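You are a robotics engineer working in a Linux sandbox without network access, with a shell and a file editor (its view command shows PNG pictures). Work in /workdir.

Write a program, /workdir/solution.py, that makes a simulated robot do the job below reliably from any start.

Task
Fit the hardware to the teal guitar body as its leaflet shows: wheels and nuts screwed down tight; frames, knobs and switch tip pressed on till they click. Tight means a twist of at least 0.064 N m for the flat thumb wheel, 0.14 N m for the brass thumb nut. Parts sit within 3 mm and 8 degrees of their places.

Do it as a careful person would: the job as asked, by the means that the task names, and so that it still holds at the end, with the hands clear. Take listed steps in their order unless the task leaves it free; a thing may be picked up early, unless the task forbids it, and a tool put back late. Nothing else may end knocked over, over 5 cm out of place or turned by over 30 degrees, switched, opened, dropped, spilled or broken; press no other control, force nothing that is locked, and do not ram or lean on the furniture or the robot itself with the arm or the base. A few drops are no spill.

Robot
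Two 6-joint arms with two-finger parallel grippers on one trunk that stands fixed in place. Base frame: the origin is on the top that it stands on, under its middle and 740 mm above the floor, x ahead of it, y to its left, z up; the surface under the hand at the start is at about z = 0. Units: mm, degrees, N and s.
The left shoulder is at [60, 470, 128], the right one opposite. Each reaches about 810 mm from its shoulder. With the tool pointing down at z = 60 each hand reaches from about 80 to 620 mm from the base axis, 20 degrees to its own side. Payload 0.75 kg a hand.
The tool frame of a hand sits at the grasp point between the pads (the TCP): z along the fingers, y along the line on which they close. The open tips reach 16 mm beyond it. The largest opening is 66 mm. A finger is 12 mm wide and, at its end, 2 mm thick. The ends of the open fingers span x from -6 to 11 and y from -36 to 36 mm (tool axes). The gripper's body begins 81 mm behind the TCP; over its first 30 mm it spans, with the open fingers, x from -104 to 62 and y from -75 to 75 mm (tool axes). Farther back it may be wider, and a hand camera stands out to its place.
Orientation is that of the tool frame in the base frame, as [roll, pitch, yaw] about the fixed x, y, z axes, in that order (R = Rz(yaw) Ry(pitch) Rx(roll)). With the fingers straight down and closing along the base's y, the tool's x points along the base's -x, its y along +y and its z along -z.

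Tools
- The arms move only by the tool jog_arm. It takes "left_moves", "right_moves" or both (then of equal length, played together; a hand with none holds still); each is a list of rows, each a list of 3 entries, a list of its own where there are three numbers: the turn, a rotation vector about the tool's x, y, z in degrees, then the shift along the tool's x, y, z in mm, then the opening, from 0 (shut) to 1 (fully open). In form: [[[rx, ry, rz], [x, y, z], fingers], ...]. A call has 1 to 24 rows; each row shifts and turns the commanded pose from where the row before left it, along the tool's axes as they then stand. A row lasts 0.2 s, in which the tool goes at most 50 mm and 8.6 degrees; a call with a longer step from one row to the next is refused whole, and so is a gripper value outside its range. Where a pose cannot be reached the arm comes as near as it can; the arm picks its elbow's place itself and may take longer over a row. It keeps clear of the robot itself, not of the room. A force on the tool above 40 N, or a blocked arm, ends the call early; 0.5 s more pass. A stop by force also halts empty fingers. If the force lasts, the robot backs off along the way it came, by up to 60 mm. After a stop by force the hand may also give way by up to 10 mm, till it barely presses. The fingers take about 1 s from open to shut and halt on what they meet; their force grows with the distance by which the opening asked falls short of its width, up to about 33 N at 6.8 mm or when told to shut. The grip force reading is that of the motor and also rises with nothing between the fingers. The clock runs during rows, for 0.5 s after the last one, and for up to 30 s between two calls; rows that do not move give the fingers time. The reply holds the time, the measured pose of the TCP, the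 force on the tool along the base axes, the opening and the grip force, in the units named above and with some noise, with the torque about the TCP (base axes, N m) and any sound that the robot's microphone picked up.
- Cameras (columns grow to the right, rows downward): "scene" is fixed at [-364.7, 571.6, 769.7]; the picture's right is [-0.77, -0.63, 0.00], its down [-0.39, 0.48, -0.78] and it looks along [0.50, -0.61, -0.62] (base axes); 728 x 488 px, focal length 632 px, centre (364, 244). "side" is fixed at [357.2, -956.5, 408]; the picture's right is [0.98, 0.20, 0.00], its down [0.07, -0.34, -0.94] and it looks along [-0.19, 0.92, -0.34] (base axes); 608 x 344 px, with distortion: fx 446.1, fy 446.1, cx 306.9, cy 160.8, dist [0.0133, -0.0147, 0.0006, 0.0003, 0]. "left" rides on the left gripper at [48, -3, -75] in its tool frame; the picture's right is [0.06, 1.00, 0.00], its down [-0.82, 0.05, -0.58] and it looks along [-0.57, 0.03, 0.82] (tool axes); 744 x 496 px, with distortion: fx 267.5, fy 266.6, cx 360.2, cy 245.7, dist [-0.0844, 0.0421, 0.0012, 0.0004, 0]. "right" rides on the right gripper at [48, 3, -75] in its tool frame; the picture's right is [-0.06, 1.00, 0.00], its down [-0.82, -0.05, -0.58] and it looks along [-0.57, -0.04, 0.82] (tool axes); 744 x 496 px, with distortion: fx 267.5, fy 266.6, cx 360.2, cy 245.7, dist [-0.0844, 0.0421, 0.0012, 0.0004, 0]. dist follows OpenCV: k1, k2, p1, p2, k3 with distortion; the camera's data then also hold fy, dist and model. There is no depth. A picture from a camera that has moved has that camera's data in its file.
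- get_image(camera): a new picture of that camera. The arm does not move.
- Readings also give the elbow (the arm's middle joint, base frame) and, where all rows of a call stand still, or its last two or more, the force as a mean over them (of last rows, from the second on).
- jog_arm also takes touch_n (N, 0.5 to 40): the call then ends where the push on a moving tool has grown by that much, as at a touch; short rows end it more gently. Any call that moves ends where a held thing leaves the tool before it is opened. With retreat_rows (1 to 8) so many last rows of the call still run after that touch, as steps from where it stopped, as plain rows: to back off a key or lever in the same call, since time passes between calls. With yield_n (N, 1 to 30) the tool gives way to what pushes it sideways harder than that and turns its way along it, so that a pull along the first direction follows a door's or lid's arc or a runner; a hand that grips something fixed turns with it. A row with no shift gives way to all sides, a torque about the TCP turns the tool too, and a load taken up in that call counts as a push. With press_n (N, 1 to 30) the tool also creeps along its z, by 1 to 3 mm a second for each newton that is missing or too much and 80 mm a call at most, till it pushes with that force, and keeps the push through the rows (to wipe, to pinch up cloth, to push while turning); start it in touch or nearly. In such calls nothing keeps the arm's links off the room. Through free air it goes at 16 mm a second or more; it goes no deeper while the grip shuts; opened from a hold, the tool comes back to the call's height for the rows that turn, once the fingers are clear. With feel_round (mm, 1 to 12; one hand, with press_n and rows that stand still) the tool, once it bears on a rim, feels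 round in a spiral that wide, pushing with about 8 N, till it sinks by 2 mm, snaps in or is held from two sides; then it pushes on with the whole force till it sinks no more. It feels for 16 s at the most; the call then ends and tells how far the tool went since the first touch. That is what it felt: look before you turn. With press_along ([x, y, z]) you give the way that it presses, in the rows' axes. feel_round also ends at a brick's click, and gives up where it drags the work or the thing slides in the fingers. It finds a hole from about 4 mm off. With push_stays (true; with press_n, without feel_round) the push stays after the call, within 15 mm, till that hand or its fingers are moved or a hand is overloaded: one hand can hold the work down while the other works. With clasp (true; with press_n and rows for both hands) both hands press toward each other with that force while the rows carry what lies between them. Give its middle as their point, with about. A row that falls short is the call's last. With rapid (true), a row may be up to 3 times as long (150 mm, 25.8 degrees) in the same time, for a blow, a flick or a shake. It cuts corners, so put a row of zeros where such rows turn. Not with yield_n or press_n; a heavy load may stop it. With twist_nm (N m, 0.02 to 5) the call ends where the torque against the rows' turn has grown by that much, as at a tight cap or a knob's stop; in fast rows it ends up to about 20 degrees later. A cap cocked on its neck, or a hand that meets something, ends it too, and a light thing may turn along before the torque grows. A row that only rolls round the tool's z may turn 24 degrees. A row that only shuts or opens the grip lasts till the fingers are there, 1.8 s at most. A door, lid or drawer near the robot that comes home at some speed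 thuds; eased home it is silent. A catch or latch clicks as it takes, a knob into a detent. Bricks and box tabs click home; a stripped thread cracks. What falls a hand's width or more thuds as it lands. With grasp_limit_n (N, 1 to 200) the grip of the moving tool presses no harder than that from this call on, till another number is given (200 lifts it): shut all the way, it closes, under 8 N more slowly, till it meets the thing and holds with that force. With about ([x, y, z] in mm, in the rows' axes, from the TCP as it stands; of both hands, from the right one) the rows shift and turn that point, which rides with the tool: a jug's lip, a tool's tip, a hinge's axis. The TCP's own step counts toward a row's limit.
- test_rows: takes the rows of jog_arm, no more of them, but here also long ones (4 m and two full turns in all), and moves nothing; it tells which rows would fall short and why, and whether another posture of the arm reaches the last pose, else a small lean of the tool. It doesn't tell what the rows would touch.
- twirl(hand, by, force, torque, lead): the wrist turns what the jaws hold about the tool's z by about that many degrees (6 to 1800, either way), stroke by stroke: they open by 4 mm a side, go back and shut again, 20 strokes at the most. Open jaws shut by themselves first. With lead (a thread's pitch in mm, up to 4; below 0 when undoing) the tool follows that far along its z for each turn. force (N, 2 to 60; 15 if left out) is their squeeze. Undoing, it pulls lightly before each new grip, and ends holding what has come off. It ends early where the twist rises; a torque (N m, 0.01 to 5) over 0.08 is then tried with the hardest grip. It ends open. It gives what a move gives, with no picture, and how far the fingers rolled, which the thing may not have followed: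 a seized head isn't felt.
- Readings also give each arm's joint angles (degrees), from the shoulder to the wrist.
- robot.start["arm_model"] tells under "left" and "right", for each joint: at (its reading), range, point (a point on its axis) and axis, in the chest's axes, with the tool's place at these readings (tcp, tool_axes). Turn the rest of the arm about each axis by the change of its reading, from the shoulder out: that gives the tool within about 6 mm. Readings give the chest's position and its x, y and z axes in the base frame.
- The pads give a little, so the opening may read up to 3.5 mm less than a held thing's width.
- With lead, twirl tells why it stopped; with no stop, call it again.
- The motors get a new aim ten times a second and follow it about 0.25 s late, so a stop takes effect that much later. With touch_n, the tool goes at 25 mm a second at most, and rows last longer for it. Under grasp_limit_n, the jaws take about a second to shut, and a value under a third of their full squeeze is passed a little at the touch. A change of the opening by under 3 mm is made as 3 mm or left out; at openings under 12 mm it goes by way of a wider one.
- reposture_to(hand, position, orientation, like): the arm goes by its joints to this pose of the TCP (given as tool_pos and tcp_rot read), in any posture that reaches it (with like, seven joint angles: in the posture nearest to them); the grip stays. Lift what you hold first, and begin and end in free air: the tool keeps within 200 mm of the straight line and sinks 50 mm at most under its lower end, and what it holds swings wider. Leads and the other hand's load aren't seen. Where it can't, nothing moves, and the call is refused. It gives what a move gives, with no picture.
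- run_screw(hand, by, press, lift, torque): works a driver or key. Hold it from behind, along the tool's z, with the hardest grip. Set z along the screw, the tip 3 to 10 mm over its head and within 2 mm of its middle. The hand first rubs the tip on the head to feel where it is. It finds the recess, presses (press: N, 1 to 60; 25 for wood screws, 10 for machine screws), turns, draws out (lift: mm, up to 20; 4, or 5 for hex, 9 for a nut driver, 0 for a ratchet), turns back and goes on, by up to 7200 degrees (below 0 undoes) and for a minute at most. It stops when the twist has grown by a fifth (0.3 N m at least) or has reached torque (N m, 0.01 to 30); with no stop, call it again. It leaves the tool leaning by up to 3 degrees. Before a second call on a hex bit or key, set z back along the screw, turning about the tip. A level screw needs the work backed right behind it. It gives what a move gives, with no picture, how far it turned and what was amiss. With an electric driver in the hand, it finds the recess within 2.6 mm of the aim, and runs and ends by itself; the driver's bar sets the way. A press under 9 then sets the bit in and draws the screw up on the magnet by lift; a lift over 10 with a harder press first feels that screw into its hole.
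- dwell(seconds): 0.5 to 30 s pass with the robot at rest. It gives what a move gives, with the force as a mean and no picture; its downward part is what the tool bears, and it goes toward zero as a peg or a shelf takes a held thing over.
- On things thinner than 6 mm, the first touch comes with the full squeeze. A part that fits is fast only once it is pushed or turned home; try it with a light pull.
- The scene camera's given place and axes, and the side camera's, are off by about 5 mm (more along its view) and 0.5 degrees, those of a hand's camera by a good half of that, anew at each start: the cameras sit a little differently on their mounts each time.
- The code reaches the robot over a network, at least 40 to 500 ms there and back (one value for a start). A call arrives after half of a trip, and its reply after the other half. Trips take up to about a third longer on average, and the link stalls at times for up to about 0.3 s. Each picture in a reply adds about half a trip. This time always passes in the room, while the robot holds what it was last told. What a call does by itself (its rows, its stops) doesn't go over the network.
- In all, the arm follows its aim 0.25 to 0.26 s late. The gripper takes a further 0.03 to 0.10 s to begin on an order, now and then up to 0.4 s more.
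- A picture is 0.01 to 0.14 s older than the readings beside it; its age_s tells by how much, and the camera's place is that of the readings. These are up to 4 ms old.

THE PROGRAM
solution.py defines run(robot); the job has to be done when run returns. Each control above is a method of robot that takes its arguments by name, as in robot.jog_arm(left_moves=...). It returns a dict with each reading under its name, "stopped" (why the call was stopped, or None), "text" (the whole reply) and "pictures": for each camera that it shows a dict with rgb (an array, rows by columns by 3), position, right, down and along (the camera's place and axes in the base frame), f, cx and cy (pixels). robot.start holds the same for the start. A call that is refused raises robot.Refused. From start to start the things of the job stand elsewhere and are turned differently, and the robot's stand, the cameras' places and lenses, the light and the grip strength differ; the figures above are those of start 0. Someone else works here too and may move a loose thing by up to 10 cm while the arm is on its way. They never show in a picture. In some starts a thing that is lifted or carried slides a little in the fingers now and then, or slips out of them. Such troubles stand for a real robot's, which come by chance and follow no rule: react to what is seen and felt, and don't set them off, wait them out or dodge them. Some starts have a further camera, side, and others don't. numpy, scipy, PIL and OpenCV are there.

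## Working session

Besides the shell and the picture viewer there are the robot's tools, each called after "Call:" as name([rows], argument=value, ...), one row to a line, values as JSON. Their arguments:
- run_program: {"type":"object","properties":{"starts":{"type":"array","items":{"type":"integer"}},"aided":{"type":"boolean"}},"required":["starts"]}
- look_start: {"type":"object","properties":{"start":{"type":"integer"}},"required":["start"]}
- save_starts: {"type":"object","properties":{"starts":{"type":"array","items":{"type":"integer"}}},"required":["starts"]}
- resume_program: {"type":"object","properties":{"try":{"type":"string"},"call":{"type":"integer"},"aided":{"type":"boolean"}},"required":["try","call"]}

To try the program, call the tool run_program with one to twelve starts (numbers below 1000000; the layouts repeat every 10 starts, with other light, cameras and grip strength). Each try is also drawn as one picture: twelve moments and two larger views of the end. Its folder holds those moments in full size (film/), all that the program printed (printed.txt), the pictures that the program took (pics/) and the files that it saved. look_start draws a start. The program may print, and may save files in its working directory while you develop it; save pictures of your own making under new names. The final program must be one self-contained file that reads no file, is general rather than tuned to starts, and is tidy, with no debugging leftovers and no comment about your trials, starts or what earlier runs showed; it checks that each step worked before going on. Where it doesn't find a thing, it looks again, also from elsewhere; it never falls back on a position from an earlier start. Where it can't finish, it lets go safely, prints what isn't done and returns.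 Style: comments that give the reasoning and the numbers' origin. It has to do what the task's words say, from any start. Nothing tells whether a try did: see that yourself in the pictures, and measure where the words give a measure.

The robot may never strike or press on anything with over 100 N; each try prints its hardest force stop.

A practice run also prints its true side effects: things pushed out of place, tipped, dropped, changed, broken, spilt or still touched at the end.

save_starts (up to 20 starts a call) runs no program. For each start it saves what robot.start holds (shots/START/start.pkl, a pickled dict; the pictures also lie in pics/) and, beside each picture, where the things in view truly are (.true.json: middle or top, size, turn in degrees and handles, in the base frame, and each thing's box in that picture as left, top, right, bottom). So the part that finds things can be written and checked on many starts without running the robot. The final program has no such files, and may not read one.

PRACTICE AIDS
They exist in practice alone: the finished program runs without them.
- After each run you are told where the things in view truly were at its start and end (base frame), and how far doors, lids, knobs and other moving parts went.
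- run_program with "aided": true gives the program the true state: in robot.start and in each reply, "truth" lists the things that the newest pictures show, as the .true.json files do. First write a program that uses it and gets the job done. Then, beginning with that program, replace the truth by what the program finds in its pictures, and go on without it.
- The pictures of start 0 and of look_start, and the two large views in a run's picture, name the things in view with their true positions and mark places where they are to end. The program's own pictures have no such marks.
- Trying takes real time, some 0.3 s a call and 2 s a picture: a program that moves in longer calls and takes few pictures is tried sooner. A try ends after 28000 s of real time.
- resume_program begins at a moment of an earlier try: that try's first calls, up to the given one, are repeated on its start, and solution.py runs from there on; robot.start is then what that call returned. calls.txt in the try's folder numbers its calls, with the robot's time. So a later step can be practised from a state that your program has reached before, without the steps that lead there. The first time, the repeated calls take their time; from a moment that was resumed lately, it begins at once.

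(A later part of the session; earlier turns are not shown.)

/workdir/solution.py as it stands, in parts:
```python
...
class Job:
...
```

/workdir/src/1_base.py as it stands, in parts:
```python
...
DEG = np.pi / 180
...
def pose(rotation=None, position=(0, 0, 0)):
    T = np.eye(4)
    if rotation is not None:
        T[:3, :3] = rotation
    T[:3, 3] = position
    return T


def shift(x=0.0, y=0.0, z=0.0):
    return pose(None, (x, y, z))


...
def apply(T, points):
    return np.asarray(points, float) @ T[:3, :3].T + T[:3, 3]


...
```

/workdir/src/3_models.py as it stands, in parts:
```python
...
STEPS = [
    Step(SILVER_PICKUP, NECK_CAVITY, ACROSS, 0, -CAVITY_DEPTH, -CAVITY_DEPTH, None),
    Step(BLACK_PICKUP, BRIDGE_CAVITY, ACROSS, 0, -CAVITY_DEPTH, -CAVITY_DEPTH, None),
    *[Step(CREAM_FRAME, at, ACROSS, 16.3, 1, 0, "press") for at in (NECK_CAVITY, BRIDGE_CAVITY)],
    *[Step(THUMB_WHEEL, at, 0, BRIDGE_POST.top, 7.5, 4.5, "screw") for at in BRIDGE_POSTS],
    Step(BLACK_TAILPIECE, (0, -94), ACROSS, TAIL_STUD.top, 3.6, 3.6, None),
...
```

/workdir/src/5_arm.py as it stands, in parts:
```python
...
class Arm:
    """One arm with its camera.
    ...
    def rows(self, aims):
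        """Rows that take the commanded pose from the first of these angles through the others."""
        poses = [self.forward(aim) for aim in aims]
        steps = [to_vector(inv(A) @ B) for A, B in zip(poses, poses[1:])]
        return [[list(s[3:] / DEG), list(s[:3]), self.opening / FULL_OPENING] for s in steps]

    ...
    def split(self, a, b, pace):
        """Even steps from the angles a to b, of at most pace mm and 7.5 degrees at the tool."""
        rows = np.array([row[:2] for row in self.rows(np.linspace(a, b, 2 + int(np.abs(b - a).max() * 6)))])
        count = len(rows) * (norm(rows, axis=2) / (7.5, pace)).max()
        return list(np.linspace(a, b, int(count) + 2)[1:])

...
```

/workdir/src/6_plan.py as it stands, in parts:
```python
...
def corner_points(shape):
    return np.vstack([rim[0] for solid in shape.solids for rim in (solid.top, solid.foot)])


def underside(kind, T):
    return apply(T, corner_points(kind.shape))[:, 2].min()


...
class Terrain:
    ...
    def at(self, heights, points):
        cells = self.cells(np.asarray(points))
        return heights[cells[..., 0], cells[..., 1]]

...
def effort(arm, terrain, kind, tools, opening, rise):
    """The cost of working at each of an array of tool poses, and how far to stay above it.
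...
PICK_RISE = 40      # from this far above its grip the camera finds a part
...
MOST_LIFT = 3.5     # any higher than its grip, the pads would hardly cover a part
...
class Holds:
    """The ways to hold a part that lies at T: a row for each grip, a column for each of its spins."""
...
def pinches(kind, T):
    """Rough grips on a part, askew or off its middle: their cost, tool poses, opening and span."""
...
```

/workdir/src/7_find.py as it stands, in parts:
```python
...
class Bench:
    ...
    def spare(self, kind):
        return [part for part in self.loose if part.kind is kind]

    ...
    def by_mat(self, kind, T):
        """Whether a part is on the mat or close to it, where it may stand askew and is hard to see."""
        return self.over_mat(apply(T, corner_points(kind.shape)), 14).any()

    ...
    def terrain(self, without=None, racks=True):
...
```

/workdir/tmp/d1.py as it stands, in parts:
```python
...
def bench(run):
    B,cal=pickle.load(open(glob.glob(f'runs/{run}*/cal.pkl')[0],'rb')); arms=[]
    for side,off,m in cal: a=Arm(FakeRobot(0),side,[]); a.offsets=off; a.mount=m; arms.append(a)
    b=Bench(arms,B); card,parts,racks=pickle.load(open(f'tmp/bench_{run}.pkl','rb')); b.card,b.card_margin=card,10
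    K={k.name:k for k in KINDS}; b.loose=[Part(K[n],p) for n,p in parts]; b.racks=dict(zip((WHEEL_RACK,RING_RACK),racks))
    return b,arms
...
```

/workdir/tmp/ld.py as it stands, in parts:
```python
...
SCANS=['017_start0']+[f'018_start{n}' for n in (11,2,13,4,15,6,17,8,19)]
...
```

```bash
cd /workdir && sed -n 330,576p src/7_find.py; sed -n 288,345p src/8_job.py
```

```text
    pictures = [copy(picture) for picture in pictures]
    for picture in pictures:
        picture.camera = picture.arm.mount
    spread = np.array([0.7, 0.3, 1.6, 0.015, 0.03, 0.1 if kind is PICKGUARD else 0.015])
    spread /= np.sqrt(len(pictures))   # they all show it from one side, and so err alike
    best = fit(pictures, kind.shape, grip, spread, pivot=pads)
    if best.support < 0.9:
        poses = [pads @ turn(1, a * DEG) @ inv(pads) @ grip for a in range(-24, 25, 4)]
        far = max((fit(pictures, kind.shape, T, spread * (2, 1, 1, 1, 3, 1), pivot=pads)
                   for T in search(pictures, kind.shape, poses, grid((9, 0.7), (0, 1), (9, 0.7)))),
                  key=lambda f: f.support)
        if far.support > best.support + max(0.08, 0.4 * (1 - best.support)):
            best = far
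    if kind.shape is PICKUP:
        # Glare shifts the rounded edges of a cover by up to 2 mm; the poles in its top are sharp.
        return best._replace(pose=fit(pictures, POLES, best.pose, spread, (), (3, 2, 1.5), pads).pose)
    return best


def spot_seated(picture, step, place, others):
    """Fit a part at its place: home, or caught higher up, level or tipped."""
    kind, heights = step.kind, np.arange(0, step.entry - step.seat + 2, 3)
    home = fit([picture], kind.shape, place, (1, 1, 2, 0.04, 0.04, 0.03), others)
    if home.support > 0.9 * kind.clarity:
        return home
    angles = (-16, -8, 8, 16) if kind.height < kind.width else ()   # a tall part would have toppled
    tips = [np.eye(4)] + [turn(axis, angle * DEG) for axis in (0, 1) for angle in angles]
    poses = [shift(z=z) @ place @ tip for z in heights for tip in tips]
    caught = max((fit([picture], kind.shape, T, (2, 2, 2, 0.1, 0.1, 0.05), others)
                  for T in search([picture], kind.shape, poses, grid((4, 1), (4, 1), (0, 1)), keep=5)),
                 key=lambda f: f.support)
    return caught if caught.support > home.support + 0.15 else home


def spot_body(picture, body, fitted, others, reach=0):
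    """Fit the body near a pose.  fitted are the parts on it, in its axes; others may hide some of it."""
    # From close by little of the outline shows, and that alone would let the fit slide along it.
    whole, starts = Assembly(BODY, fitted), [body]
    if reach:
        starts += search([picture], whole, [body @ turn(2, a * DEG) for a in range(-4, 5)],
                         grid((reach, 1), (reach, 1), (0, 1)), blur=1.5, keep=2)
    return max((fit([picture], whole, T, (3, 3, 2, 0.01, 0.01, 0.02), others, (5, 3, 2, 1.5))
                for T in starts), key=lambda f: f.support)


def spot_body_roughly(picture, start, others=()):
    return fit([picture], BODY, start, [10] * 3 + [0.07] * 3, others, (16, 12, 8, 5, 3, 2, 1.5))


def disc(radius, at):
    return along_circle(radius, 0, at)[0][:, :2]


class Part:
    def __init__(self, kind, pose):
        self.kind, self.pose = kind, pose


class Bench:
    """What is known to be where."""

    def __init__(self, arms, body):
        self.body, self.loose, self.done, self.racks = body, [], [], {}
        self.doubted = []     # the parts that seemed to be somewhere from afar, but not from close by
        self.missed = []      # the tool poses from which the hand failed to see or to take a part
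        self.shunned = []     # the points at which a part could not be put down as planned
        self.fallen = {}      # the kinds of which one has gone missing, and the points at which it did
        # Till the leaflet has been found, all the bench behind the guitar is left alone.
        self.card, self.card_margin = standing(*apply(body, (175, 60, 0))[:2], 0), 90
        angles = (np.arange(8) + 0.5) * np.pi / 4
        octagon = 110 * np.c_[np.cos(angles), np.sin(angles)]
        # The robot's trunk and the arms' feet, and the other jobs that lie left and right of this one.
        self.fixtures = [(75, disc(48, (0, 0))), (500, disc(30, (-15, 0))),
                         (40, rectangle(1000, 400, (300, 675))), (300, rectangle(300, 400, (660, 700))),
                         (100, rectangle(1000, 300, (300, -750)))]
        for arm in arms:
            self.fixtures += [(14, octagon + arm.shoulder[:2]), (300, disc(66, arm.shoulder[:2]))]

    def seat(self, step, body=None):
        return (self.body if body is None else body) @ standing(*step.at, step.seat, step.yaw)

    def fitted(self, body=None, without=None):
        return [(step.kind.shape, self.seat(step, body)) for step in self.done if step is not without]

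    def spare(self, kind):
        return [part for part in self.loose if part.kind is kind]

    def doubts(self, kind, T):
        return sum(part.kind is kind and norm(middle(kind, T) - middle(kind, part.pose)) < 10
                   for part in self.doubted)

    def mistrust(self, tools):
        """A cost for each of an array of tool poses, so that a failed grip is next tried from elsewhere."""
        return 5.0 * sum((1 - apart(tools, T) / (40 * DEG)).clip(0) for T in self.missed)

    def over_mat(self, points, margin):
        return np.all(np.abs(apply(inv(self.body), points)[..., :2] - MAT_MIDDLE) - margin < MAT_REACH, -1)

    def by_mat(self, kind, T):
        """Whether a part is on the mat or close to it, where it may stand askew and is hard to see."""
        return self.over_mat(apply(T, corner_points(kind.shape)), 14).any()

    def slab(self):
        return BODY_HEIGHT, apply(self.body, body_outline(6)[0])[:, :2]

    def things(self, without=None):
        loose = [(part.kind.shape, part.pose) for part in self.loose if part is not without]
        return [(BODY, self.body)] + self.fitted() + loose

    def terrain(self, without=None, racks=True):
        things = self.things(without)
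        things += [(rack if racks else Shape(rack.solids[:1]), T) for rack, T in self.racks.items()]
        found = [column for thing in things for column in columns(*thing)]
        found.append(self.slab())
        # The leaflet leans back as a staircase; the wall stands 400 mm behind the body's origin.
        for depth in range(0, 160, 10):
            strip = rectangle(200 - depth, CARD_WIDTH + 2 * self.card_margin, (100 + depth / 2, 0))
            outline = apply(self.card, np.c_[strip, np.zeros(4)])[:, :2]
            found.append(((depth + 15) * np.tan(CARD_SLOPE), outline))
        found.append((500, rectangle(400, 1800, (self.body[0, 3] + 600, 0))))
        return Terrain(self.fixtures + found)

    def find_card(self, pictures):
        starts = [self.card @ turn(2, yaw * DEG) @ turn(1, -CARD_SLOPE) for yaw in np.arange(-9, 10, 1.5)]
        best = max((fit(pictures, CARD, T, (20, 20, 2, 0.003, 0.003, 0.1), (), (8, 5, 3, 2), shift(*T[:3, 3]))
                    for T in search(pictures, CARD, starts, grid((75, 3), (120, 3), (0, 1)), blur=2.5)),
                   key=lambda f: f.support)
        if best.support > 0.35:
            self.card, self.card_margin = standing(*best.pose[:2, 3], 0, heading(best.pose)), 10

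    def floors(self, part):
        """The heights at which a part may lie: at a rack it may be beside it, on its board or perched."""
        floor, terrain = underside(part.kind, part.pose), self.terrain(without=part, racks=False)
        rims = apply(part.pose, corner_points(part.kind.shape))
        heights = [z for z in {0, BOARD, BOARD + part.kind.perch}
                   if terrain.at(terrain.offers(min(z, BOARD)), rims).any() and abs(z - floor) < 9]
        return heights or [floor]

    def missing(self, kind):
        return sum(step.kind is kind and step not in self.done for step in STEPS) - len(self.spare(kind))

    def find_parts(self, pictures, last_resort=False):
        """Find the racks in the pictures, and add the missing parts that they show to the loose ones."""
        if not pictures:
            return
        for part in list(self.loose):
            # One that someone has moved, or that a finger has pushed aside, is found anew.
            _, support, fits = appraise(pictures, part.kind.shape, part.pose)
            if len(fits) > 2 and support < 0.55 * part.kind.clarity:
                note('   gone', part.kind.name, fmt(part.pose), round(support / part.kind.clarity, 2))   #D
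                self.loose.remove(part)
        mosaic = Mosaic(pictures)
        for rack in (WHEEL_RACK, RING_RACK):
            self.find_rack(rack, mosaic)
        # From afar a true part mostly has three quarters of its clarity or more, other things about 0.6.
        # As a last resort those get a close look too.
        for odd, least in [(False, 0.68), (True, 0.68)] + [(False, 0.58)] * last_resort:
            for kind in KINDS:
                if self.missing(kind) > 0:
                    self.find_kind(kind, mosaic, odd, least)

    def find_rack(self, rack, mosaic):
        terrain = self.terrain(racks=False)
        for T in mosaic.matches(rack, np.eye(4), np.pi, lambda at: terrain.at(terrain.heights, at) < 25, 2):
            T, support, _ = appraise(mosaic.pictures, rack, T)
            note('   rack', fmt(T), round(support, 2), len(_))   #D
            clear = np.median(terrain.at(terrain.near, apply(T, rack.solids[0].top[0]))) < 10
            if clear and support > (0.75 if rack in self.racks else 0.62):
                self.racks[rack] = standing(*T[:2, 3], 0, heading(T))
                return

    def known(self):
        """A height map of the posts and the known parts, grown by 5 mm: no other part can be in them."""
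        parts = Terrain([column for thing in self.things() for column in columns(*thing)])
        return parts.grown(parts.heights, 5)

    def leaning(self, kind, pictures, point):
        """The merit and pose of a part that has fallen near a point, on whatever it leans."""
        things, terrain, found = self.things() + list(self.racks.items()), self.terrain(racks=False), []
        mosaic = Mosaic([unexplained(picture, things) for picture in pictures])
        for T in mosaic.leaning_matches(kind, point, 6):
            T = settled(pictures, kind, T, things)
            if kind.shape is PICKUP:
                T = settled(pictures, kind, faces(pictures, kind, T), things)
            T, support, fits = appraise(pictures, kind.shape, levelled(kind, T))
            merit = support / kind.clarity - 0.2 * self.doubts(kind, T) - 0.1 * max(3 - len(fits), 0) ** 2
            # It has to lie on something, not in it, and must not be its twin seen anew.
            twin = any(norm(middle(kind, T) - middle(kind, part.pose)) < 6 for part in self.spare(kind))
            rims = apply(T, corner_points(kind.shape))
            gaps = rims[:, 2] - terrain.at(terrain.heights, rims)
            note('   leaning', kind.name, fmt(T), round(merit, 2), len(fits), 'gaps %.1f %.1f' % (np.percentile(gaps, 25), gaps.min()))   #D
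            if np.percentile(gaps, 25) > -5 and gaps.min() < 12 and not twin:
                found.append((merit, raised(T, max(-underside(kind, T), 0))))
        return max(found, key=lambda f: f[0], default=(0, None))

    def find_fallen(self, kind, pictures, point):
        """Find the missing parts in pictures from round the point at which one of this kind fell."""
        merit, T = self.leaning(kind, pictures, point) if pictures and kind is not SWITCH_TIP else (0, None)
        before = self.spare(kind)
        self.find_parts(pictures)
        # Some slant can be read into any part, so it has to fit clearly better than lying flat does.
        flats = [part for part in self.spare(kind) if part not in before]
        rival = max([0] + [appraise(pictures, kind.shape, part.pose)[1] / kind.clarity for part in flats])
        if merit > max(0.8, rival + 0.1) and (flats or self.missing(kind)):
            self.loose = [part for part in self.loose if part not in flats] + [Part(kind, T)]

    def find_kind(self, kind, mosaic, odd, least):
        terrain, known, found = self.terrain(racks=False), self.known(), []
        bare = Terrain([self.slab()] + [columns(rack, T)[0] for rack, T in self.racks.items()])
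        fall = max((point[2] for point in self.fallen.get(kind, [])), default=0)
        for rest, period, floor in rests(kind, odd, fall):
            allowed = (bare if floor in (BOARD, BODY_HEIGHT) else terrain).offers(floor)
            grounds = [floor]   # what may be under it
            if floor == BOARD and (len(self.racks) < 2 or underside(kind, rest) < 1):
                grounds.append(0)   # it is on a rack that has not been found, or half on one
            if floor == BOARD and len(self.racks) < 2:
                allowed |= terrain.offers(0)
            # A part may lie on something as flat as the switch ring; what stands on a pot is a fitted knob.
            allowed &= known < floor + (3.5 if floor <= BODY_HEIGHT else 1.5)
            count = 14 if kind is SWITCH_TIP and not odd else 6   # the tip has few edges to stand out by
            poses = mosaic.matches(kind.shape, rest, period, lambda at: terrain.at(allowed, at), count)
            if kind.shape is PICKUP and odd:
                poses = [faces(mosaic.pictures, kind, T) for T in poses]
            elif kind is not SWITCH_TIP and lean(rest) > 45 * DEG:
                poses = [P for T in poses for P in headings(mosaic.pictures, kind, T)]
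            for T in poses:
                T, support, fits = appraise(mosaic.pictures, kind.shape, T)
                merit = support / kind.clarity - 0.2 * max(self.doubts(kind, T) - 1, 0)
                if merit > least:
                    # Colours are judged against the wood, which a part that fell on the mat is far from.
                    on_mat = kind in self.fallen and kind.shape is not PICKUP and self.over_mat(T[:3, 3], 15)
                    gap = 1.5 * teal_share(kind, fits) if on_mat else colour_gap(kind, fits)
                    # At a wrong height the pictures disagree about where it is.
                    scatter = norm(np.std([middle(kind, f.pose) for _, f in fits], 0))
                    # At a rack's edge both heights fit, and the rack's outline has to decide.
                    under = bare.at(bare.heights, apply(T, corner_points(kind.shape)))
                    merit -= 0.15 * (floor <= BOARD and BOARD * (np.mean(under > 0) > 0.3) not in grounds)
                    note('   cand', kind.name, fmt(T), round(merit, 2), round(gap, 2), round(scatter, 1), len(fits))   #D
                    found += [(merit - gap / 2 - scatter / 20, T)] if gap < 0.55 else []
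        for _, T in sorted(found, key=lambda f: -f[0]):
            rims = apply(T, corner_points(kind.shape))
            # A frame's edges can pass for those of a pickup that lies across it.
            core = rims.mean(0) + (rims - rims.mean(0)) * (0.5 if kind.shape is PICKUP else 0)
            at_rims, at_core = terrain.at(known, [rims, core]) > rims[:, 2].min() + 4.5
            if self.missing(kind) > 0 and at_rims.mean() < 0.5 and not at_core.any():
                self.loose.append(Part(kind, T))
                known = self.known()

    def suiting(self, goals, rise):
        """Of these poses for the held part and all their spins, the one that suits its grip best."""
        kind, terrain = self.held, self.bench.terrain()
        goals = np.concatenate([spun(kind, goal) for goal in goals])
        cost, _ = effort(self.arm, terrain, kind, goals @ inv(self.grip), kind.width + SHUT_GAP, rise)
        return goals[cost.argmin()] if np.isfinite(cost.min()) else None

    def spot_for_held(self, wanted):
        """Where to put the held part down: at the wanted pose, if there is one and the grip allows."""
        kind, taken, seen = self.held, self.grip, self.see_held([]).pose
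        options = [] if wanted is None else [(seen, [wanted])]
        if options and norm(to_vector(inv(taken) @ seen)[3:]) < 12 * DEG:
            options.append((taken, [wanted]))   # set down so little askew, it falls flat by itself
        # One that has turned too far in the fingers to be laid flat is set on its lowest corner.
        free = [T for T in free_spots(self.bench.terrain(), kind) if not self.bench.by_mat(kind, T)]
        hanging = resting(kind, pose((DOWN @ seen)[:3, :3]))
        for grip, goals in options + [(seen, free), (seen, [shift(*T[:2, 3]) @ hanging for T in free])]:
            self.grip = grip
            goal = self.suiting(goals, PICK_RISE)
            if goal is not None:
                return goal
        raise Trouble("there is no place to put it down")

    def put_down(self, wanted=None):
        arm, kind, goal = self.arm, self.held, self.spot_for_held(wanted)
        if wanted is not None and norm(middle(kind, goal) - middle(kind, wanted)) > 5:
            self.bench.shunned.append(middle(kind, wanted))   # or the next plan would be the same
        tool = goal @ inv(self.grip)
        self.go(arm, shift(z=30) @ tool)
        corrected = goal @ inv(self.see_held([]).pose)
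        if self.has_room(arm, corrected):
            tool = corrected
        for height in (20, 13, 6):
            arm.move(shift(z=height) @ tool)
        arm.lower(tool, 12)
        note('put down', fmt(goal), 'sunk %.1f' % -arm.miss(tool)[2], tool is corrected)   #D
        self.bench.loose.append(Part(kind, shift(*arm.miss(tool)[:2]) @ goal))
        self.let_go()

    def let_go(self):
        arm = self.arm
        arm.relax()
        arm.set_fingers(max(arm.width + 1.5, self.span) + RELEASE_GAP)
        self.held = None
        arm.move(shift(z=35) @ arm.tool, 8)

    # -------- fitting

    def see_place(self, picture, step, seat, hiding, reach=0):
        """Where a picture shows the pose seat, which is in the body's axes."""
        body = self.body
        found = spot_body(picture, body, self.bench.fitted(np.eye(4)), hiding, reach)
        note('  body', fv(inv(body @ seat) @ found.pose @ seat), round(found.support, 2), found.count)   #D
        if found.support < 0.5:
            crop(picture, [(BODY, found.pose)], found.pose[:3, 3], 'nobody') if 0 else keep(picture, 'nobody', B=body)   #D
            self.find_body()
            raise Trouble("the guitar is not where it was")
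```

```bash
cd /workdir && cat > tmp/t96.py <<'EOF'
exec(open('tmp/d1.py').read().split("if __name__")[0])
def can(arms,b,part):
    kind,T=part.kind,part.pose; terrain=b.terrain(without=part)
    if any(np.isfinite(Holds(a,terrain,kind,T).cost).any() for a in arms): return '.'
    for price,tools,opening,span in pinches(kind,T):
        for a in arms:
            c,l=effort(a,terrain,kind,tools,opening,PICK_RISE)
            if (np.isfinite(c)&(l<MOST_LIFT)).any(): return 's'
    return '#'
def one(run):
    cv2.setNumThreads(1); b,arms=bench(run); rng=np.random.default_rng(1); out=[]
    for step in STEPS:
        if not b.spare(step.kind): b.done.append(step); continue
        parts=b.spare(step.kind); part=min(parts,key=lambda p:-p.pose[0,3] if p.pose[0,3]<200 else -200)
        for part in parts:
            T0=part.pose; terrain=b.terrain(without=part)
            for k in range(24 if len(parts)==1 else 12):
                a,d=rng.uniform(0,2*np.pi),rng.uniform(50,100)
                T=shift(d*np.cos(a),d*np.sin(a),-T0[2,3]+(T0[2,3]-underside(part.kind,T0)))@T0
                if terrain.at(terrain.wide,apply(T,corner_points(part.kind.shape))).any() or b.by_mat(part.kind,T): continue
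                part.pose=T; r=can(arms,b,part)
                if r=='#':
                    keep=b.loose; b.loose=[part]; r='B' if can(arms,b,part)!='#' else '#'; b.loose=keep
                out.append((run,part.kind.name,r,T[:2,3].round()))
            part.pose=T0
        b.loose.remove(parts[0]); b.done.append(step)
    return out
if __name__=='__main__':
    from multiprocessing import Pool
    R=sum(Pool(2).map(one,SCANS),[])
    import collections; print(collections.Counter(r[2] for r in R))
    for r in R:
        if r[2] in '#B': print(r[0][4:],*r[1:])
EOF
time python3 tmp/t96.py
```

```text
Counter({'.': 1807, 's': 106, '#': 32, 'B': 1})
start13 black knob # [ -68. -345.]
start13 black knob # [ -68. -300.]
start13 black knob # [ -77. -330.]
start13 black knob # [ -61. -277.]
start13 black knob # [ -57. -319.]
start13 black knob # [ -51. -145.]
start13 black knob # [ -17. -121.]
start13 black knob # [ -54. -142.]
start13 black knob # [ -50. -152.]
start13 black knob # [ -26. -154.]
start13 black knob # [ -26. -155.]
start13 black knob # [-23. -98.]
start4 gold knob # [ -19. -368.]
start6 bridge # [ 14. -99.]
start6 black knob # [ -62. -358.]
start6 black knob # [ -45. -380.]
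start6 black knob # [ -54. -366.]
start6 black knob # [ -34. -355.]
start17 black pickup # [-16. 118.]
start17 black pickup # [34. 85.]
start17 black pickup # [-19. 192.]
start17 black pickup # [-13. 176.]
start8 silver pickup # [-3. 98.]
start8 gold knob # [ -59. -139.]
start8 gold knob B [  -7. -113.]
start8 gold knob # [ -29. -141.]
start8 gold knob # [ -55. -182.]
start19 silver pickup # [-36. 265.]
start19 silver pickup # [-38. 282.]
start19 silver pickup # [ -3. 211.]
start19 silver pickup # [-12. 210.]
start19 silver pickup # [  2. 201.]
start19 silver pickup # [-27. 267.]
real	0m16.967s
user	0m29.504s
sys	0m1.673s
```

```bash
cd /workdir; grep -v '^\[[0-9]*\]    ' runs/048_start251/notes.txt | awk '/===== 12/{f=1} /===== 13/{f=0} f' | cut -c1-200; for r in 240 249; do echo; grep -v '^\[[0-9]*\]    ' runs/048_start$r/notes.txt | awk '/===== 12/{f=1} /===== 13/{f=0} f' | grep 'plan\|spot\|seek\|TROUB\|put' | cut -c1-170; done; cat dev/all.py; grep -n 'SWITCH_TIP =' -B3 -A6 src/3_models.py
```

```text
[951] ===== 12 switch tip  
[952] plan switch tip right 18.0 (588.8 -305.9 6.2|90.0 0.0 -167.6) tool (587.3 -299.1 18.7|0.0 5.0 -77.6) regrip (510.0 -289.5 6.3|90.0 0.0 0.0)
[955] spot (0.71 -0.92 0.05|-0.10 -5.67 -0.01) z -1.0 0.99 38 
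[958] spot (0.68 -0.98 -0.43|-0.04 -1.88 -0.00) z -2.0 0.96 38 
[964] at grip [-0.89 -0.28 -0.56]
[965] shut 11.4 [-0.37  0.27 -0.53]
[967] in hand (-2.17 -0.04 4.61|0.03 -8.76 0.00) 1.0 13 w 11.4
[970] in hand (1.72 0.01 -4.18|-0.00 8.08 -0.00) 0.67 18 w 11.4
[978] put down (510.0 -289.5 6.3|90.0 0.0 0.0) sunk 2.7 True
[982] plan switch tip right 14.5 (509.4 -290.4 6.3|90.0 0.0 0.0) tool (509.4 -311.5 15.6|0.0 40.0 -90.0) regrip (150.0 240.0 0.0|0.0 0.0 30.0)
[985] spot (2.45 0.99 0.46|-0.07 -5.35 0.00) z -1.0 0.79 37 
[988] spot (-1.58 1.88 -0.41|-0.04 6.78 0.01) z -2.9 1.02 37 
[994] at grip [ 1.15 -0.58  1.23]
[995] shut 11.1 [ 1.01 -0.68  1.29]
[997] in hand (0.60 -0.04 -0.42|-0.03 0.06 0.06) 0.81 21 w 11.1
[999] in hand (-0.58 0.04 1.18|-0.08 0.36 0.07) 0.94 16 w 11.1
[1008] put down (140.9 -365.2 6.3|-90.0 0.0 -60.0) sunk 3.5 True
[1012] plan switch tip right 17.2 (141.0 -364.0 6.3|-90.0 0.0 -60.0) tool (159.3 -353.5 15.6|-0.0 40.0 30.0) regrip (210.0 -300.0 0.0|0.0 0.0 60.0)
[1014] spot (-1.19 1.47 0.63|-0.05 1.49 0.01) z -1.5 0.79 37 
[1017] spot (0.16 1.72 -0.60|-0.05 0.69 -0.00) z -3.2 0.79 37 
[1023] at grip [0.65 0.86 1.54]
[1024] shut 11.2 [0.06 1.02 1.53]
[1026] in hand (0.05 -0.03 0.19|-0.02 6.38 0.05) 0.8 15 w 11.1
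[1029] in hand (-0.12 0.04 0.29|-0.04 -0.33 0.03) 0.93 15 w 11.1
[1037] put down (210.0 -300.0 0.0|0.0 0.0 45.0) sunk 2.0 True
[1041] plan switch tip right 6.2 (208.5 -301.5 0.0|0.0 0.0 45.0) tool (212.8 -297.2 22.0|0.0 15.0 45.0) regrip (150.0 60.0 0.0|0.0 0.0 -105.0)
[1043] spot (2.95 -2.03 -0.30|0.00 0.00 -0.00) z -0.3 0.79 48 
[1046] spot (-0.09 0.08 -0.04|0.00 0.00 0.00) z -0.3 0.94 48 
[1050] at grip [-0.9   0.54  0.32]
[1051] shut 10.9 [-1.4  -0.28 -0.59]
[1053] in hand (0.17 0.03 -0.11|0.12 -0.03 0.03) 0.64 28 w 10.9
[1055] in hand (-0.44 -0.03 -2.40|0.06 -0.34 0.03) 0.96 28 w 10.9
[1062] put down (150.0 60.0 0.0|0.0 0.0 -105.0) sunk -0.7 True
[1066]   < test_rows left hand would fall short: row 10, 11, 12 (row 10: the arm would meet the other arm; short by 40.0 mm and 2.0 degrees; no clear posture reaches the last pose from here)
[1066] plan switch tip left 1.4 (150.9 61.6 0.0|0.0 0.0 -105.0) tool (156.8 63.1 22.0|-0.0 15.0 15.0) fit 
[1069] spot (0.82 -1.52 -0.19|0.00 0.00 0.00) z -0.2 0.75 49 
[1072] spot (-0.16 0.02 -0.25|0.00 0.00 -0.00) z -0.4 0.95 49 
[1078] at grip [-1.32 -0.7  -0.22]
[1079] shut 11.2 [-1.34 -0.61 -0.4 ]
[1083] in hand (-0.04 0.11 -0.29|0.02 0.25 -0.02) 0.8 30 w 11.2
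[1083]   body (0.45 0.50 0.67|-0.06 0.27 -0.08) 0.85 156
[1085] in hand (0.06 0.03 -0.56|-0.04 0.27 -0.02) 0.8 60 w 11.2
[1085]   body (-0.04 0.00 -0.21|-0.00 0.25 0.08) 0.88 123
[1087] in hand (0.11 0.02 -0.67|-0.03 0.30 -0.01) 0.76 90 w 11.2
[1087]   body (-0.24 0.21 0.25|-0.02 0.04 -0.03) 0.84 121
[1090] hover [-0.75 -0.43  2.65]
[1095]   <  press_n=5 feel_round=3 press_along=[-0.25 -0.02  0.97] the left went: [3.3, -4.7, -5.9] | row 10: sank [cmd=meas]
[1095] felt [ 3.14 -5.85 -6.42] [-0.73  0.93  7.09]
[1095] lowered [ 3.14 -5.85 -6.42] of 10.3 
[1095] TROUBLE it did not go onto its place
[1097] ===== 12 switch tip held 
[1099] in hand (0.19 0.03 -0.39|-0.00 0.33 -0.01) 0.73 30 w 11.2
[1099]   body (0.38 -0.18 0.69|-0.10 0.30 -0.04) 0.88 153
[1101] in hand (0.23 0.03 -0.49|0.00 0.31 -0.01) 0.77 60 w 11.2
[1101]   body (0.01 -0.06 -0.22|0.06 0.20 0.06) 0.84 130
[1103] in hand (0.25 0.01 -0.52|0.01 0.35 -0.00) 0.79 90 w 11.2
[1103]   body (-0.17 0.02 -0.09|0.01 0.11 0.01) 0.86 119
[1105] hover [0.35 0.23 3.23]
[1111]   <  press_n=5 feel_round=3 press_along=[-0.24 -0.01  0.97] the left went: [-2.5, 3.2, 0.1]
[1112] reset [ 0.5  -0.29  0.  ] [-1.6  0.3  7.5]
[1112] felt [-1.1   2.51  0.26] [-1.6  0.3  7.5]
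[1114] lowered [-1.99  2.66  0.11] of 10.3 
[1114] TROUBLE it did not go onto its place
[1116] ===== 12 switch tip held 
[1118] in hand (0.04 0.02 -0.08|-0.07 0.64 -0.02) 0.7 30 w 11.2
[1118]   body (0.11 0.21 0.46|-0.06 0.22 -0.06) 0.88 162
[1120] in hand (0.15 -0.02 -0.33|-0.09 0.63 -0.02) 0.75 60 w 11.2
[1120]   body (0.07 -0.11 -0.01|-0.02 0.21 0.01) 0.88 146
[1122] in hand (0.18 -0.02 -0.42|-0.06 0.66 -0.01) 0.78 90 w 11.2
[1122]   body (0.20 0.03 0.14|0.03 0.19 0.02) 0.83 117
[1123] hover [-0.18 -0.17  2.08]
[1128]   <  press_n=5 feel_round=3 press_along=[-0.24 -0.02  0.97] the left went: [-2.8, 4.6, 0.0]
[1129] reset [-0.02  0.01  0.  ] [-1.4  1.   6.6]
[1129] felt [-2.27  3.75  0.39] [-1.4  1.   6.6]
[1131] lowered [-2.6   3.88  0.15] of 10.3 
[1131] TROUBLE it did not go onto its place
[1133] ===== 12 switch tip held 
[1134] in hand (0.17 -0.08 -0.43|-0.04 0.69 0.00) 0.81 31 w 11.2
[1136] in hand (0.03 -0.00 0.04|-0.02 -0.81 -0.00) 0.84 31 w 11.2
[1143] put down (510.0 360.0 0.0|0.0 0.0 -105.0) sunk -2.9 True
[1146] TROUBLE the grip does not suit the place
[1148] ===== 12 switch tip  
[1149] plan switch tip left 0.3 (510.3 358.9 0.0|0.0 0.0 -105.0) tool (513.2 358.2 23.2|0.0 0.0 -15.0) fit 
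[1151] spot (0.19 0.12 -0.25|0.00 0.00 0.00) z -0.3 0.92 57 
[1154] spot (-0.18 0.10 0.15|0.00 0.00 0.00) z -0.1 0.9 58 
[1159] at grip [ 0.4  -0.51 -0.03]
[1160] shut 11.2 [ 0.28 -0.21 -0.53]
[1163] in hand (-0.01 0.02 0.78|-0.08 0.45 0.00) 0.81 26 w 11.2
[1163]   body (-1.58 -0.17 0.35|0.46 0.03 0.19) 0.78 170
[1165] in hand (0.02 0.03 0.76|-0.09 0.35 0.00) 0.81 52 w 11.2
[1165]   body (0.26 -0.06 -0.04|-0.02 -0.08 -0.15) 0.75 147
[1167] in hand (0.00 0.03 0.84|-0.12 0.30 0.00) 0.81 81 w 11.2
[1167]   body (-0.15 -0.23 0.28|-0.24 -0.01 -0.09) 0.79 142
[1170] hover [-0.47 -0.74  0.47]
[1176] lowered [-0.07  0.25 -9.12] of 10.3 
[1177] push 12 [-0.01  0.18 -1.09] [ 0.62 -1.08  9.66] 11.2 []
[1178]   <  heard: snap
[1178] push 16 [ 0.06  0.12 -4.77] [ 3.49 -3.84 11.  ] 11.2 ['snap']

[883] plan switch tip right 20.7 (206.1 -313.7 6.2|90.0 -0.0 -120.5) tool (194.0 -306.6 18.7|0.0 -0.0 149.5) regrip (200.9 -294.8 6.3|-90.0 0.0 -120.0)
[886] spot (1.75 0.59 -4.09|-0.05 -0.89 -0.00) z -0.7 0.76 53 
[889] spot (-0.21 0.47 0.34|0.02 -0.83 -0.00) z -1.2 0.82 55 
[910] put down (200.9 -294.8 6.3|-90.0 0.0 -120.0) sunk 3.2 True
[914] plan switch tip right 17.3 (197.9 -298.4 6.3|-90.0 0.0 -120.0) tool (213.9 -307.6 19.0|0.0 -50.0 150.0) regrip (150.0 -300.0 0.0|0.0 0.0 -105.0)
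[917] spot (-0.15 -1.61 -2.03|-0.30 0.72 0.00) z -1.6 0.87 45 
[920] spot (0.31 -0.10 -1.25|0.05 -0.33 -0.00) z -1.7 0.8 47 
[938] put down (150.0 -300.0 0.0|0.0 0.0 -105.0) sunk 0.4 True
[942] plan switch tip right 6.0 (149.4 -300.6 0.0|0.0 0.0 -105.0) tool (152.4 -295.3 22.0|0.0 15.0 60.0) regrip (150.0 0.0 0.0|0.0 0.0 -105.0)
[944] spot (2.41 -3.13 -0.10|0.00 0.00 -0.00) z -0.1 0.77 49 
[947] spot (0.09 -0.09 -0.12|0.00 0.00 0.00) z -0.2 0.75 49 
[962] put down (150.0 0.0 0.0|0.0 0.0 -105.0) sunk -1.3 True
[966] plan switch tip left 1.6 (150.4 0.7 0.0|0.0 0.0 -105.0) tool (156.3 2.3 22.0|-0.0 15.0 15.0) fit 
[969] spot (0.12 -1.60 0.15|0.00 0.00 -0.00) z 0.1 0.75 49 
[972] spot (0.20 -0.21 -0.21|0.00 0.00 0.00) z -0.1 0.82 49 

[807] plan switch tip right 5.3 (100.4 -367.7 6.2|90.0 0.0 103.5) tool (121.0 -359.5 18.1|0.0 20.0 40.5) drag (140.4 -327.7 6.2|90.0 0.0 103.5)
[810] spot (0.61 -1.61 -0.01|0.06 -3.75 0.00) z -1.7 1.02 31 
[813] plan switch tip right 5.2 (100.2 -367.1 6.3|90.0 -0.0 99.8) tool (111.8 -356.4 18.4|-0.0 15.0 72.8) drag (140.2 -327.1 6.3|90.0 -0.0 99.8)
[815] spot (0.26 -1.34 0.29|0.09 -1.02 0.00) z -1.4 0.87 31 
[818] spot (-0.19 -1.06 -0.17|0.00 0.85 -0.00) z -2.4 1.02 31 
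[842] seek switch tip ['(138.1 -332.8 6.2|90.0 0.0 103.2)'] 
[843] plan switch tip right 18.8 (138.1 -332.8 6.2|90.0 0.0 103.2) tool (158.0 -328.2 16.3|-0.0 35.0 13.2) regrip (270.0 -420.0 0.0|0.0 0.0 30.0)
[845] spot (0.81 0.45 -0.42|-0.01 -0.38 -0.00) z -0.5 1.1 31 
[848] spot (-1.89 2.15 -0.26|0.04 5.20 -0.00) z -2.7 1.06 31 
[864] put down (270.0 -420.0 0.0|0.0 0.0 30.0) sunk 1.5 True
[868] plan switch tip right 6.0 (270.2 -420.0 0.0|0.0 0.0 30.0) tool (276.1 -418.4 22.0|-0.0 15.0 15.0) regrip (150.0 0.0 0.0|0.0 0.0 -105.0)
[870] spot (1.59 -0.42 -0.17|0.00 0.00 -0.00) z -0.2 0.95 49 
[873] spot (-0.03 -0.30 -0.15|0.00 0.00 0.00) z -0.3 1.14 49 
[888] put down (150.0 0.0 0.0|0.0 0.0 -105.0) sunk 0.6 True
[892] plan switch tip left 1.3 (149.2 0.6 0.0|0.0 0.0 -105.0) tool (154.1 1.9 22.5|-0.0 10.0 15.0) fit 
[895] spot (-1.19 -0.26 -0.48|0.00 0.00 -0.00) z -0.5 1.1 49 
[898] spot (-0.02 0.40 -0.21|0.00 0.00 0.00) z -0.7 1.05 49 
def main(robot):
    job = Job(robot)
    try: job.run()
    finally:
        if job.bench: pickle.dump((job.bench.body, [(a.side, a.offsets, a.mount) for a in job.arms]), open('cal.pkl', 'wb'))
run = dev(main)
118-GOLD_KNOB = Kind("gold knob", KNOB, 25.2, 15.7, 7.5, ROUND, YELLOW, 0.72, 0)
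119-THUMB_WHEEL = Kind("thumb wheel", WHEEL, 19, 6, 4.5, ROUND, SILVER, 0.85, 6)
120-THUMB_NUT = Kind("thumb nut", NUT, 19, 11.7, 7, ROUND, YELLOW, 0.9, 0)
121:SWITCH_TIP = Kind("switch tip", TIP, 12.6, 21, 11, ROUND, (0.4, 0.25), 0.82, 0)
122-# Large things are sought first, as a small shape can match a piece of one.
123-KINDS = [PICKGUARD, BLACK_TAILPIECE, SILVER_PICKUP, BLACK_PICKUP, CREAM_FRAME, SILVER_BRIDGE,
124-         SWITCH_RING, BLACK_KNOB, GOLD_KNOB, THUMB_WHEEL, THUMB_NUT, SWITCH_TIP]
125-
126-# A rack shows by its board.  That looks the same when turned round, so pegs are put at both ends.
127-BOARD = 6
```

```bash
cd /workdir && cat > dev/j1.py <<'EOF'
def main(robot):
    arms = [Arm(robot, side, []) for side in ("right", "left")]
    for arm in arms:
        sg = 1 if arm.side == 'right' else -1
        for q2, q3, q4, q5, q6 in ((24, 123, 64, 63, -142), (0, 140, 80, 50, -150), (-20, 150, 60, 60, -100), (45, 80, 50, 80, -120), (10, 110, 0, 60, 0)):
            out = []
            for q1 in (74, 75, 76, 77, 78, 80, 84, 90, 100):
                goal = np.array([sg * q1, q2 - 12, q3, sg * q4, q5, sg * q6]) * DEG
                first = goal.copy(); first[0] = sg * 40 * DEG
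                way = [*np.linspace(arm.aim, first, 12), *np.linspace(first, goal, 10)[1:]]
                text = robot.test_rows(**{arm.side + "_moves": arm.rows(way)})["text"]
                out.append(f"{q1}:{'ok' if 'short' not in text else 'X'}")
                if 'short' in text:
                    out.append(text[:170]); break
            print(arm.side, q2 - 12, q3, ' '.join(out))
def run(robot): main(robot)
EOF
./mk.sh dev/j1.py; cat mk.sh
```

```text
2752 solution.py
#!/bin/bash
# usage: mk.sh [dev script]  -> builds solution.py (without a script: the final file, with the #D lines stripped)
cd /workdir
if [ -z "$1" ]; then cat src/[0-9]*.py | grep -v '#D$' > solution.py; else cat src/[0-9]*.py dev/harness.py "$@" > solution.py; fi
python3 -m py_compile solution.py && wc -l solution.py
```

Call:
run_program(starts=[3])

```text
start 3: the program ran to its end; ended at 6 s after 45 calls; force stops 0; side effects: none; picture: runs/049_start3/film.png
truly, at the start (base frame, mm): silver pickup middle [136.0, 221.0, 17.0], turned -84.0 degrees; black pickup middle [259.0, 302.0, 17.0], turned -7.0 degrees; silver bridge middle [537.0, -322.0, 7.0], turned -69.0 degrees; black tailpiece middle [242.0, -353.0, 6.0], turned -96.0 degrees; black switch ring middle [434.0, 235.0, 16.0], turned -93.0 degrees; white pickguard middle [438.0, 340.0, 16.0], turned -93.0 degrees; cream pickup frame middle [345.0, 242.0, 5.0], turned -91.0 degrees; cream pickup frame middle [566.0, 279.0, 5.0], turned 84.0 degrees; flat thumb wheel middle [365.0, -305.0, 15.0], turned -90.0 degrees; brass thumb nut middle [283.0, -399.0, 6.0], turned 103.0 degrees; flat thumb wheel middle [420.0, -305.0, 15.0], turned -90.0 degrees; brass thumb nut middle [231.0, -453.0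, 6.0], turned 74.0 degrees; gold guitar knob middle [133.0, -142.0, 8.0], turned 61.0 degrees; gold guitar knob middle [291.0, -302.0, 8.0], turned -88.0 degrees; black guitar knob middle [9.0, -281.0, 8.0], turned -73.0 degrees; black guitar knob middle [36.0, -175.0, 8.0], turned -143.0 degrees
truly, at the end (base frame, mm): silver pickup middle [136.0, 221.0, 17.0], turned -84.0 degrees; black pickup middle [259.0, 302.0, 17.0], turned -7.0 degrees; silver bridge middle [537.0, -322.0, 7.0], turned -69.0 degrees; black tailpiece middle [242.0, -353.0, 6.0], turned -96.0 degrees; black switch ring middle [434.0, 235.0, 16.0], turned -93.0 degrees; white pickguard middle [438.0, 340.0, 16.0], turned -93.0 degrees; cream pickup frame middle [345.0, 242.0, 5.0], turned -91.0 degrees; cream pickup frame middle [566.0, 279.0, 5.0], turned 84.0 degrees; flat thumb wheel middle [365.0, -305.0, 15.0], turned -90.0 degrees; brass thumb nut middle [283.0, -399.0, 6.0], turned 103.0 degrees; flat thumb wheel middle [420.0, -305.0, 15.0], turned -90.0 degrees; brass thumb nut middle [231.0, -453.0, 6.0], turned 74.0 degrees; gold guitar knob middle [133.0, -142.0, 8.0], turned 61.0 degrees; gold guitar knob middle [291.0, -302.0, 8.0], turned -88.0 degrees; black guitar knob middle [9.0, -281.0, 8.0], turned -73.0 degrees; black guitar knob middle [36.0, -175.0, 8.0], turned -143.0 degrees
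right 12 123 74:ok 75:ok 76:ok 77:ok 78:X right hand would fall short: row 20 (row 20: the arm would meet the robot's body; short by 8.0 mm and 1.0 degrees; no clear posture reaches the last pose from here; it do
right -12 140 74:ok 75:ok 76:ok 77:ok 78:X right hand would fall short: row 20 (row 20: the arm would meet the robot's body; short by 7.0 mm and 1.0 degrees; no clear posture reaches the last pose from here; it do
right -32 150 74:ok 75:ok 76:ok 77:ok 78:X right hand would fall short: row 20 (row 20: the arm would meet the robot's body; short by 6.0 mm and 1.0 degrees; no clear posture reaches the last pose from here; it do
right 33 80 74:X right hand would fall short: row 16, 17, 18, 19, 20 (row 16: the arm would meet the other arm; short by 34.0 mm and 4.0 degrees; no clear posture reaches the last pose fr
right -2 110 74:ok 75:ok 76:ok 77:ok 78:X right hand would fall short: row 20 (row 20: the arm would meet the robot's body; short by 10.0 mm and 2.0 degrees; no clear posture reaches the last pose from here; it d
left 12 123 74:ok 75:ok 76:ok 77:ok 78:X left hand would fall short: row 20 (row 20: the arm would meet the robot's body; short by 9.0 mm and 1.0 degrees; no clear posture reaches the last pose from here; it doe
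left -12 140 74:ok 75:ok 76:ok 77:X left hand would fall short: row 20 (row 20: the arm would meet the robot's body; short by 3.0 mm and 1.0 degrees; no clear posture reaches the last pose from here; it doe
left -32 150 74:ok 75:ok 76:ok 77:X left hand would fall short: row 20 (row 20: the arm would meet the robot's body; short by 4.0 mm and 1.0 degrees; no clear posture reaches the last pose from here; it doe
left 33 80 74:ok 75:X left hand would fall short: row 20 (row 20: the arm would meet the robot's body; short by 7.0 mm and 1.0 degrees; no clear posture reaches the last pose from here; it doe
left -2 110 74:ok 75:ok 76:ok 77:ok 78:X left hand would fall short: row 20 (row 20: the arm would meet the robot's body; short by 9.0 mm and 1.0 degrees; no clear posture reaches the last pose from here; it doe
```

```bash
cd /workdir && cat > tmp/tr.py <<'EOF'
import glob,re,collections
C=collections.Counter(); n=0; worst=[]
for f in sorted(glob.glob('runs/04[0-8]_start*/notes.txt')):
    r=f.split('/')[1]; sol=open(f.replace('notes.txt','solution.py')).read()
    if 'def main(robot):\n    job = Job(robot)\n    try: job.run()' not in sol or 'DROP' in sol: pass
    n+=1; step=None; per=collections.Counter()
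    for l in open(f):
        m=re.match(r'\[\d+\] ===== (\d+) ([a-z ]+?) (held|placed| |$)',l)
        if m: step=(int(m[1]),m[2])
        m=re.match(r'\[\d+\] TROUBLE (.*)',l)
        if m: C[(step[1] if step else None,m[1][:45])]+=1; per[step]+=1
    worst+=[(v,r,k) for k,v in per.items() if v>=3]
print(n)
for k,v in C.most_common(30): print(v,k)
for w in sorted(worst,reverse=True): print(w)
EOF
python3 tmp/tr.py
```

```text
45
16 ('gold knob', 'dropped')
15 ('pickup frame', 'dropped')
15 ('thumb nut', 'dropped')
15 ('black knob', 'dropped')
14 ('thumb wheel', 'dropped')
13 ('bridge', 'it did not go onto its place')
12 ('gold knob', 'it did not go onto its place')
8 ('black pickup', 'dropped')
8 ('tailpiece', 'dropped')
8 ('bridge', 'dropped')
8 ('switch ring', 'dropped')
8 ('pickguard', 'dropped')
8 ('switch tip', 'dropped')
7 ('silver pickup', 'dropped')
7 ('thumb wheel', 'it has not caught its thread')
6 ('switch tip', 'it did not go onto its place')
6 ('thumb wheel', 'it could not be got into a hand')
4 ('gold knob', 'the grip does not suit the place')
4 ('thumb wheel', 'it is nowhere to be seen')
4 ('black knob', 'it did not go onto its place')
4 ('black knob', 'it lies where no hand can take it')
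3 ('silver pickup', 'stopped in row 5 (left hand): the held thing ')
3 ('switch ring', 'it did not go onto its place')
3 ('black knob', 'it is nowhere to be seen')
3 ('bridge', 'the grip does not suit the place')
3 ('switch tip', 'the grip does not suit the place')
3 ('thumb nut', 'it did not go onto its place')
2 ('pickup frame', 'it lies where no hand can take it')
2 ('black pickup', 'the arm cannot get there')
2 ('black pickup', 'stopped in row 6 (left hand): the held thing ')
(6, '044_start227', (7, 'bridge'))
(6, '044_start226', (12, 'switch tip'))
(6, '044_start226', (7, 'bridge'))
(6, '044_start224', (7, 'bridge'))
(6, '044_start224', (5, 'thumb wheel'))
(6, '044_start223', (13, 'black knob'))
(6, '044_start222', (16, 'gold knob'))
(6, '044_start222', (15, 'gold knob'))
(6, '044_start222', (10, 'switch ring'))
(5, '044_start229', (5, 'thumb wheel'))
(5, '044_start227', (16, 'gold knob'))
(5, '044_start227', (9, 'thumb nut'))
(5, '044_start223', (5, 'thumb wheel'))
(5, '044_start221', (16, 'gold knob'))
(4, '048_start251', (12, 'switch tip'))
(4, '048_start243', (14, 'black knob'))
(4, '045_start231', (7, 'bridge'))
(4, '040_start193', (1, 'black pickup'))
(3, '044_start226', (15, 'gold knob'))
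(3, '044_start226', (4, 'thumb wheel'))
(3, '044_start223', (12, 'switch tip'))
(3, '040_start193', (0, 'silver pickup'))
```

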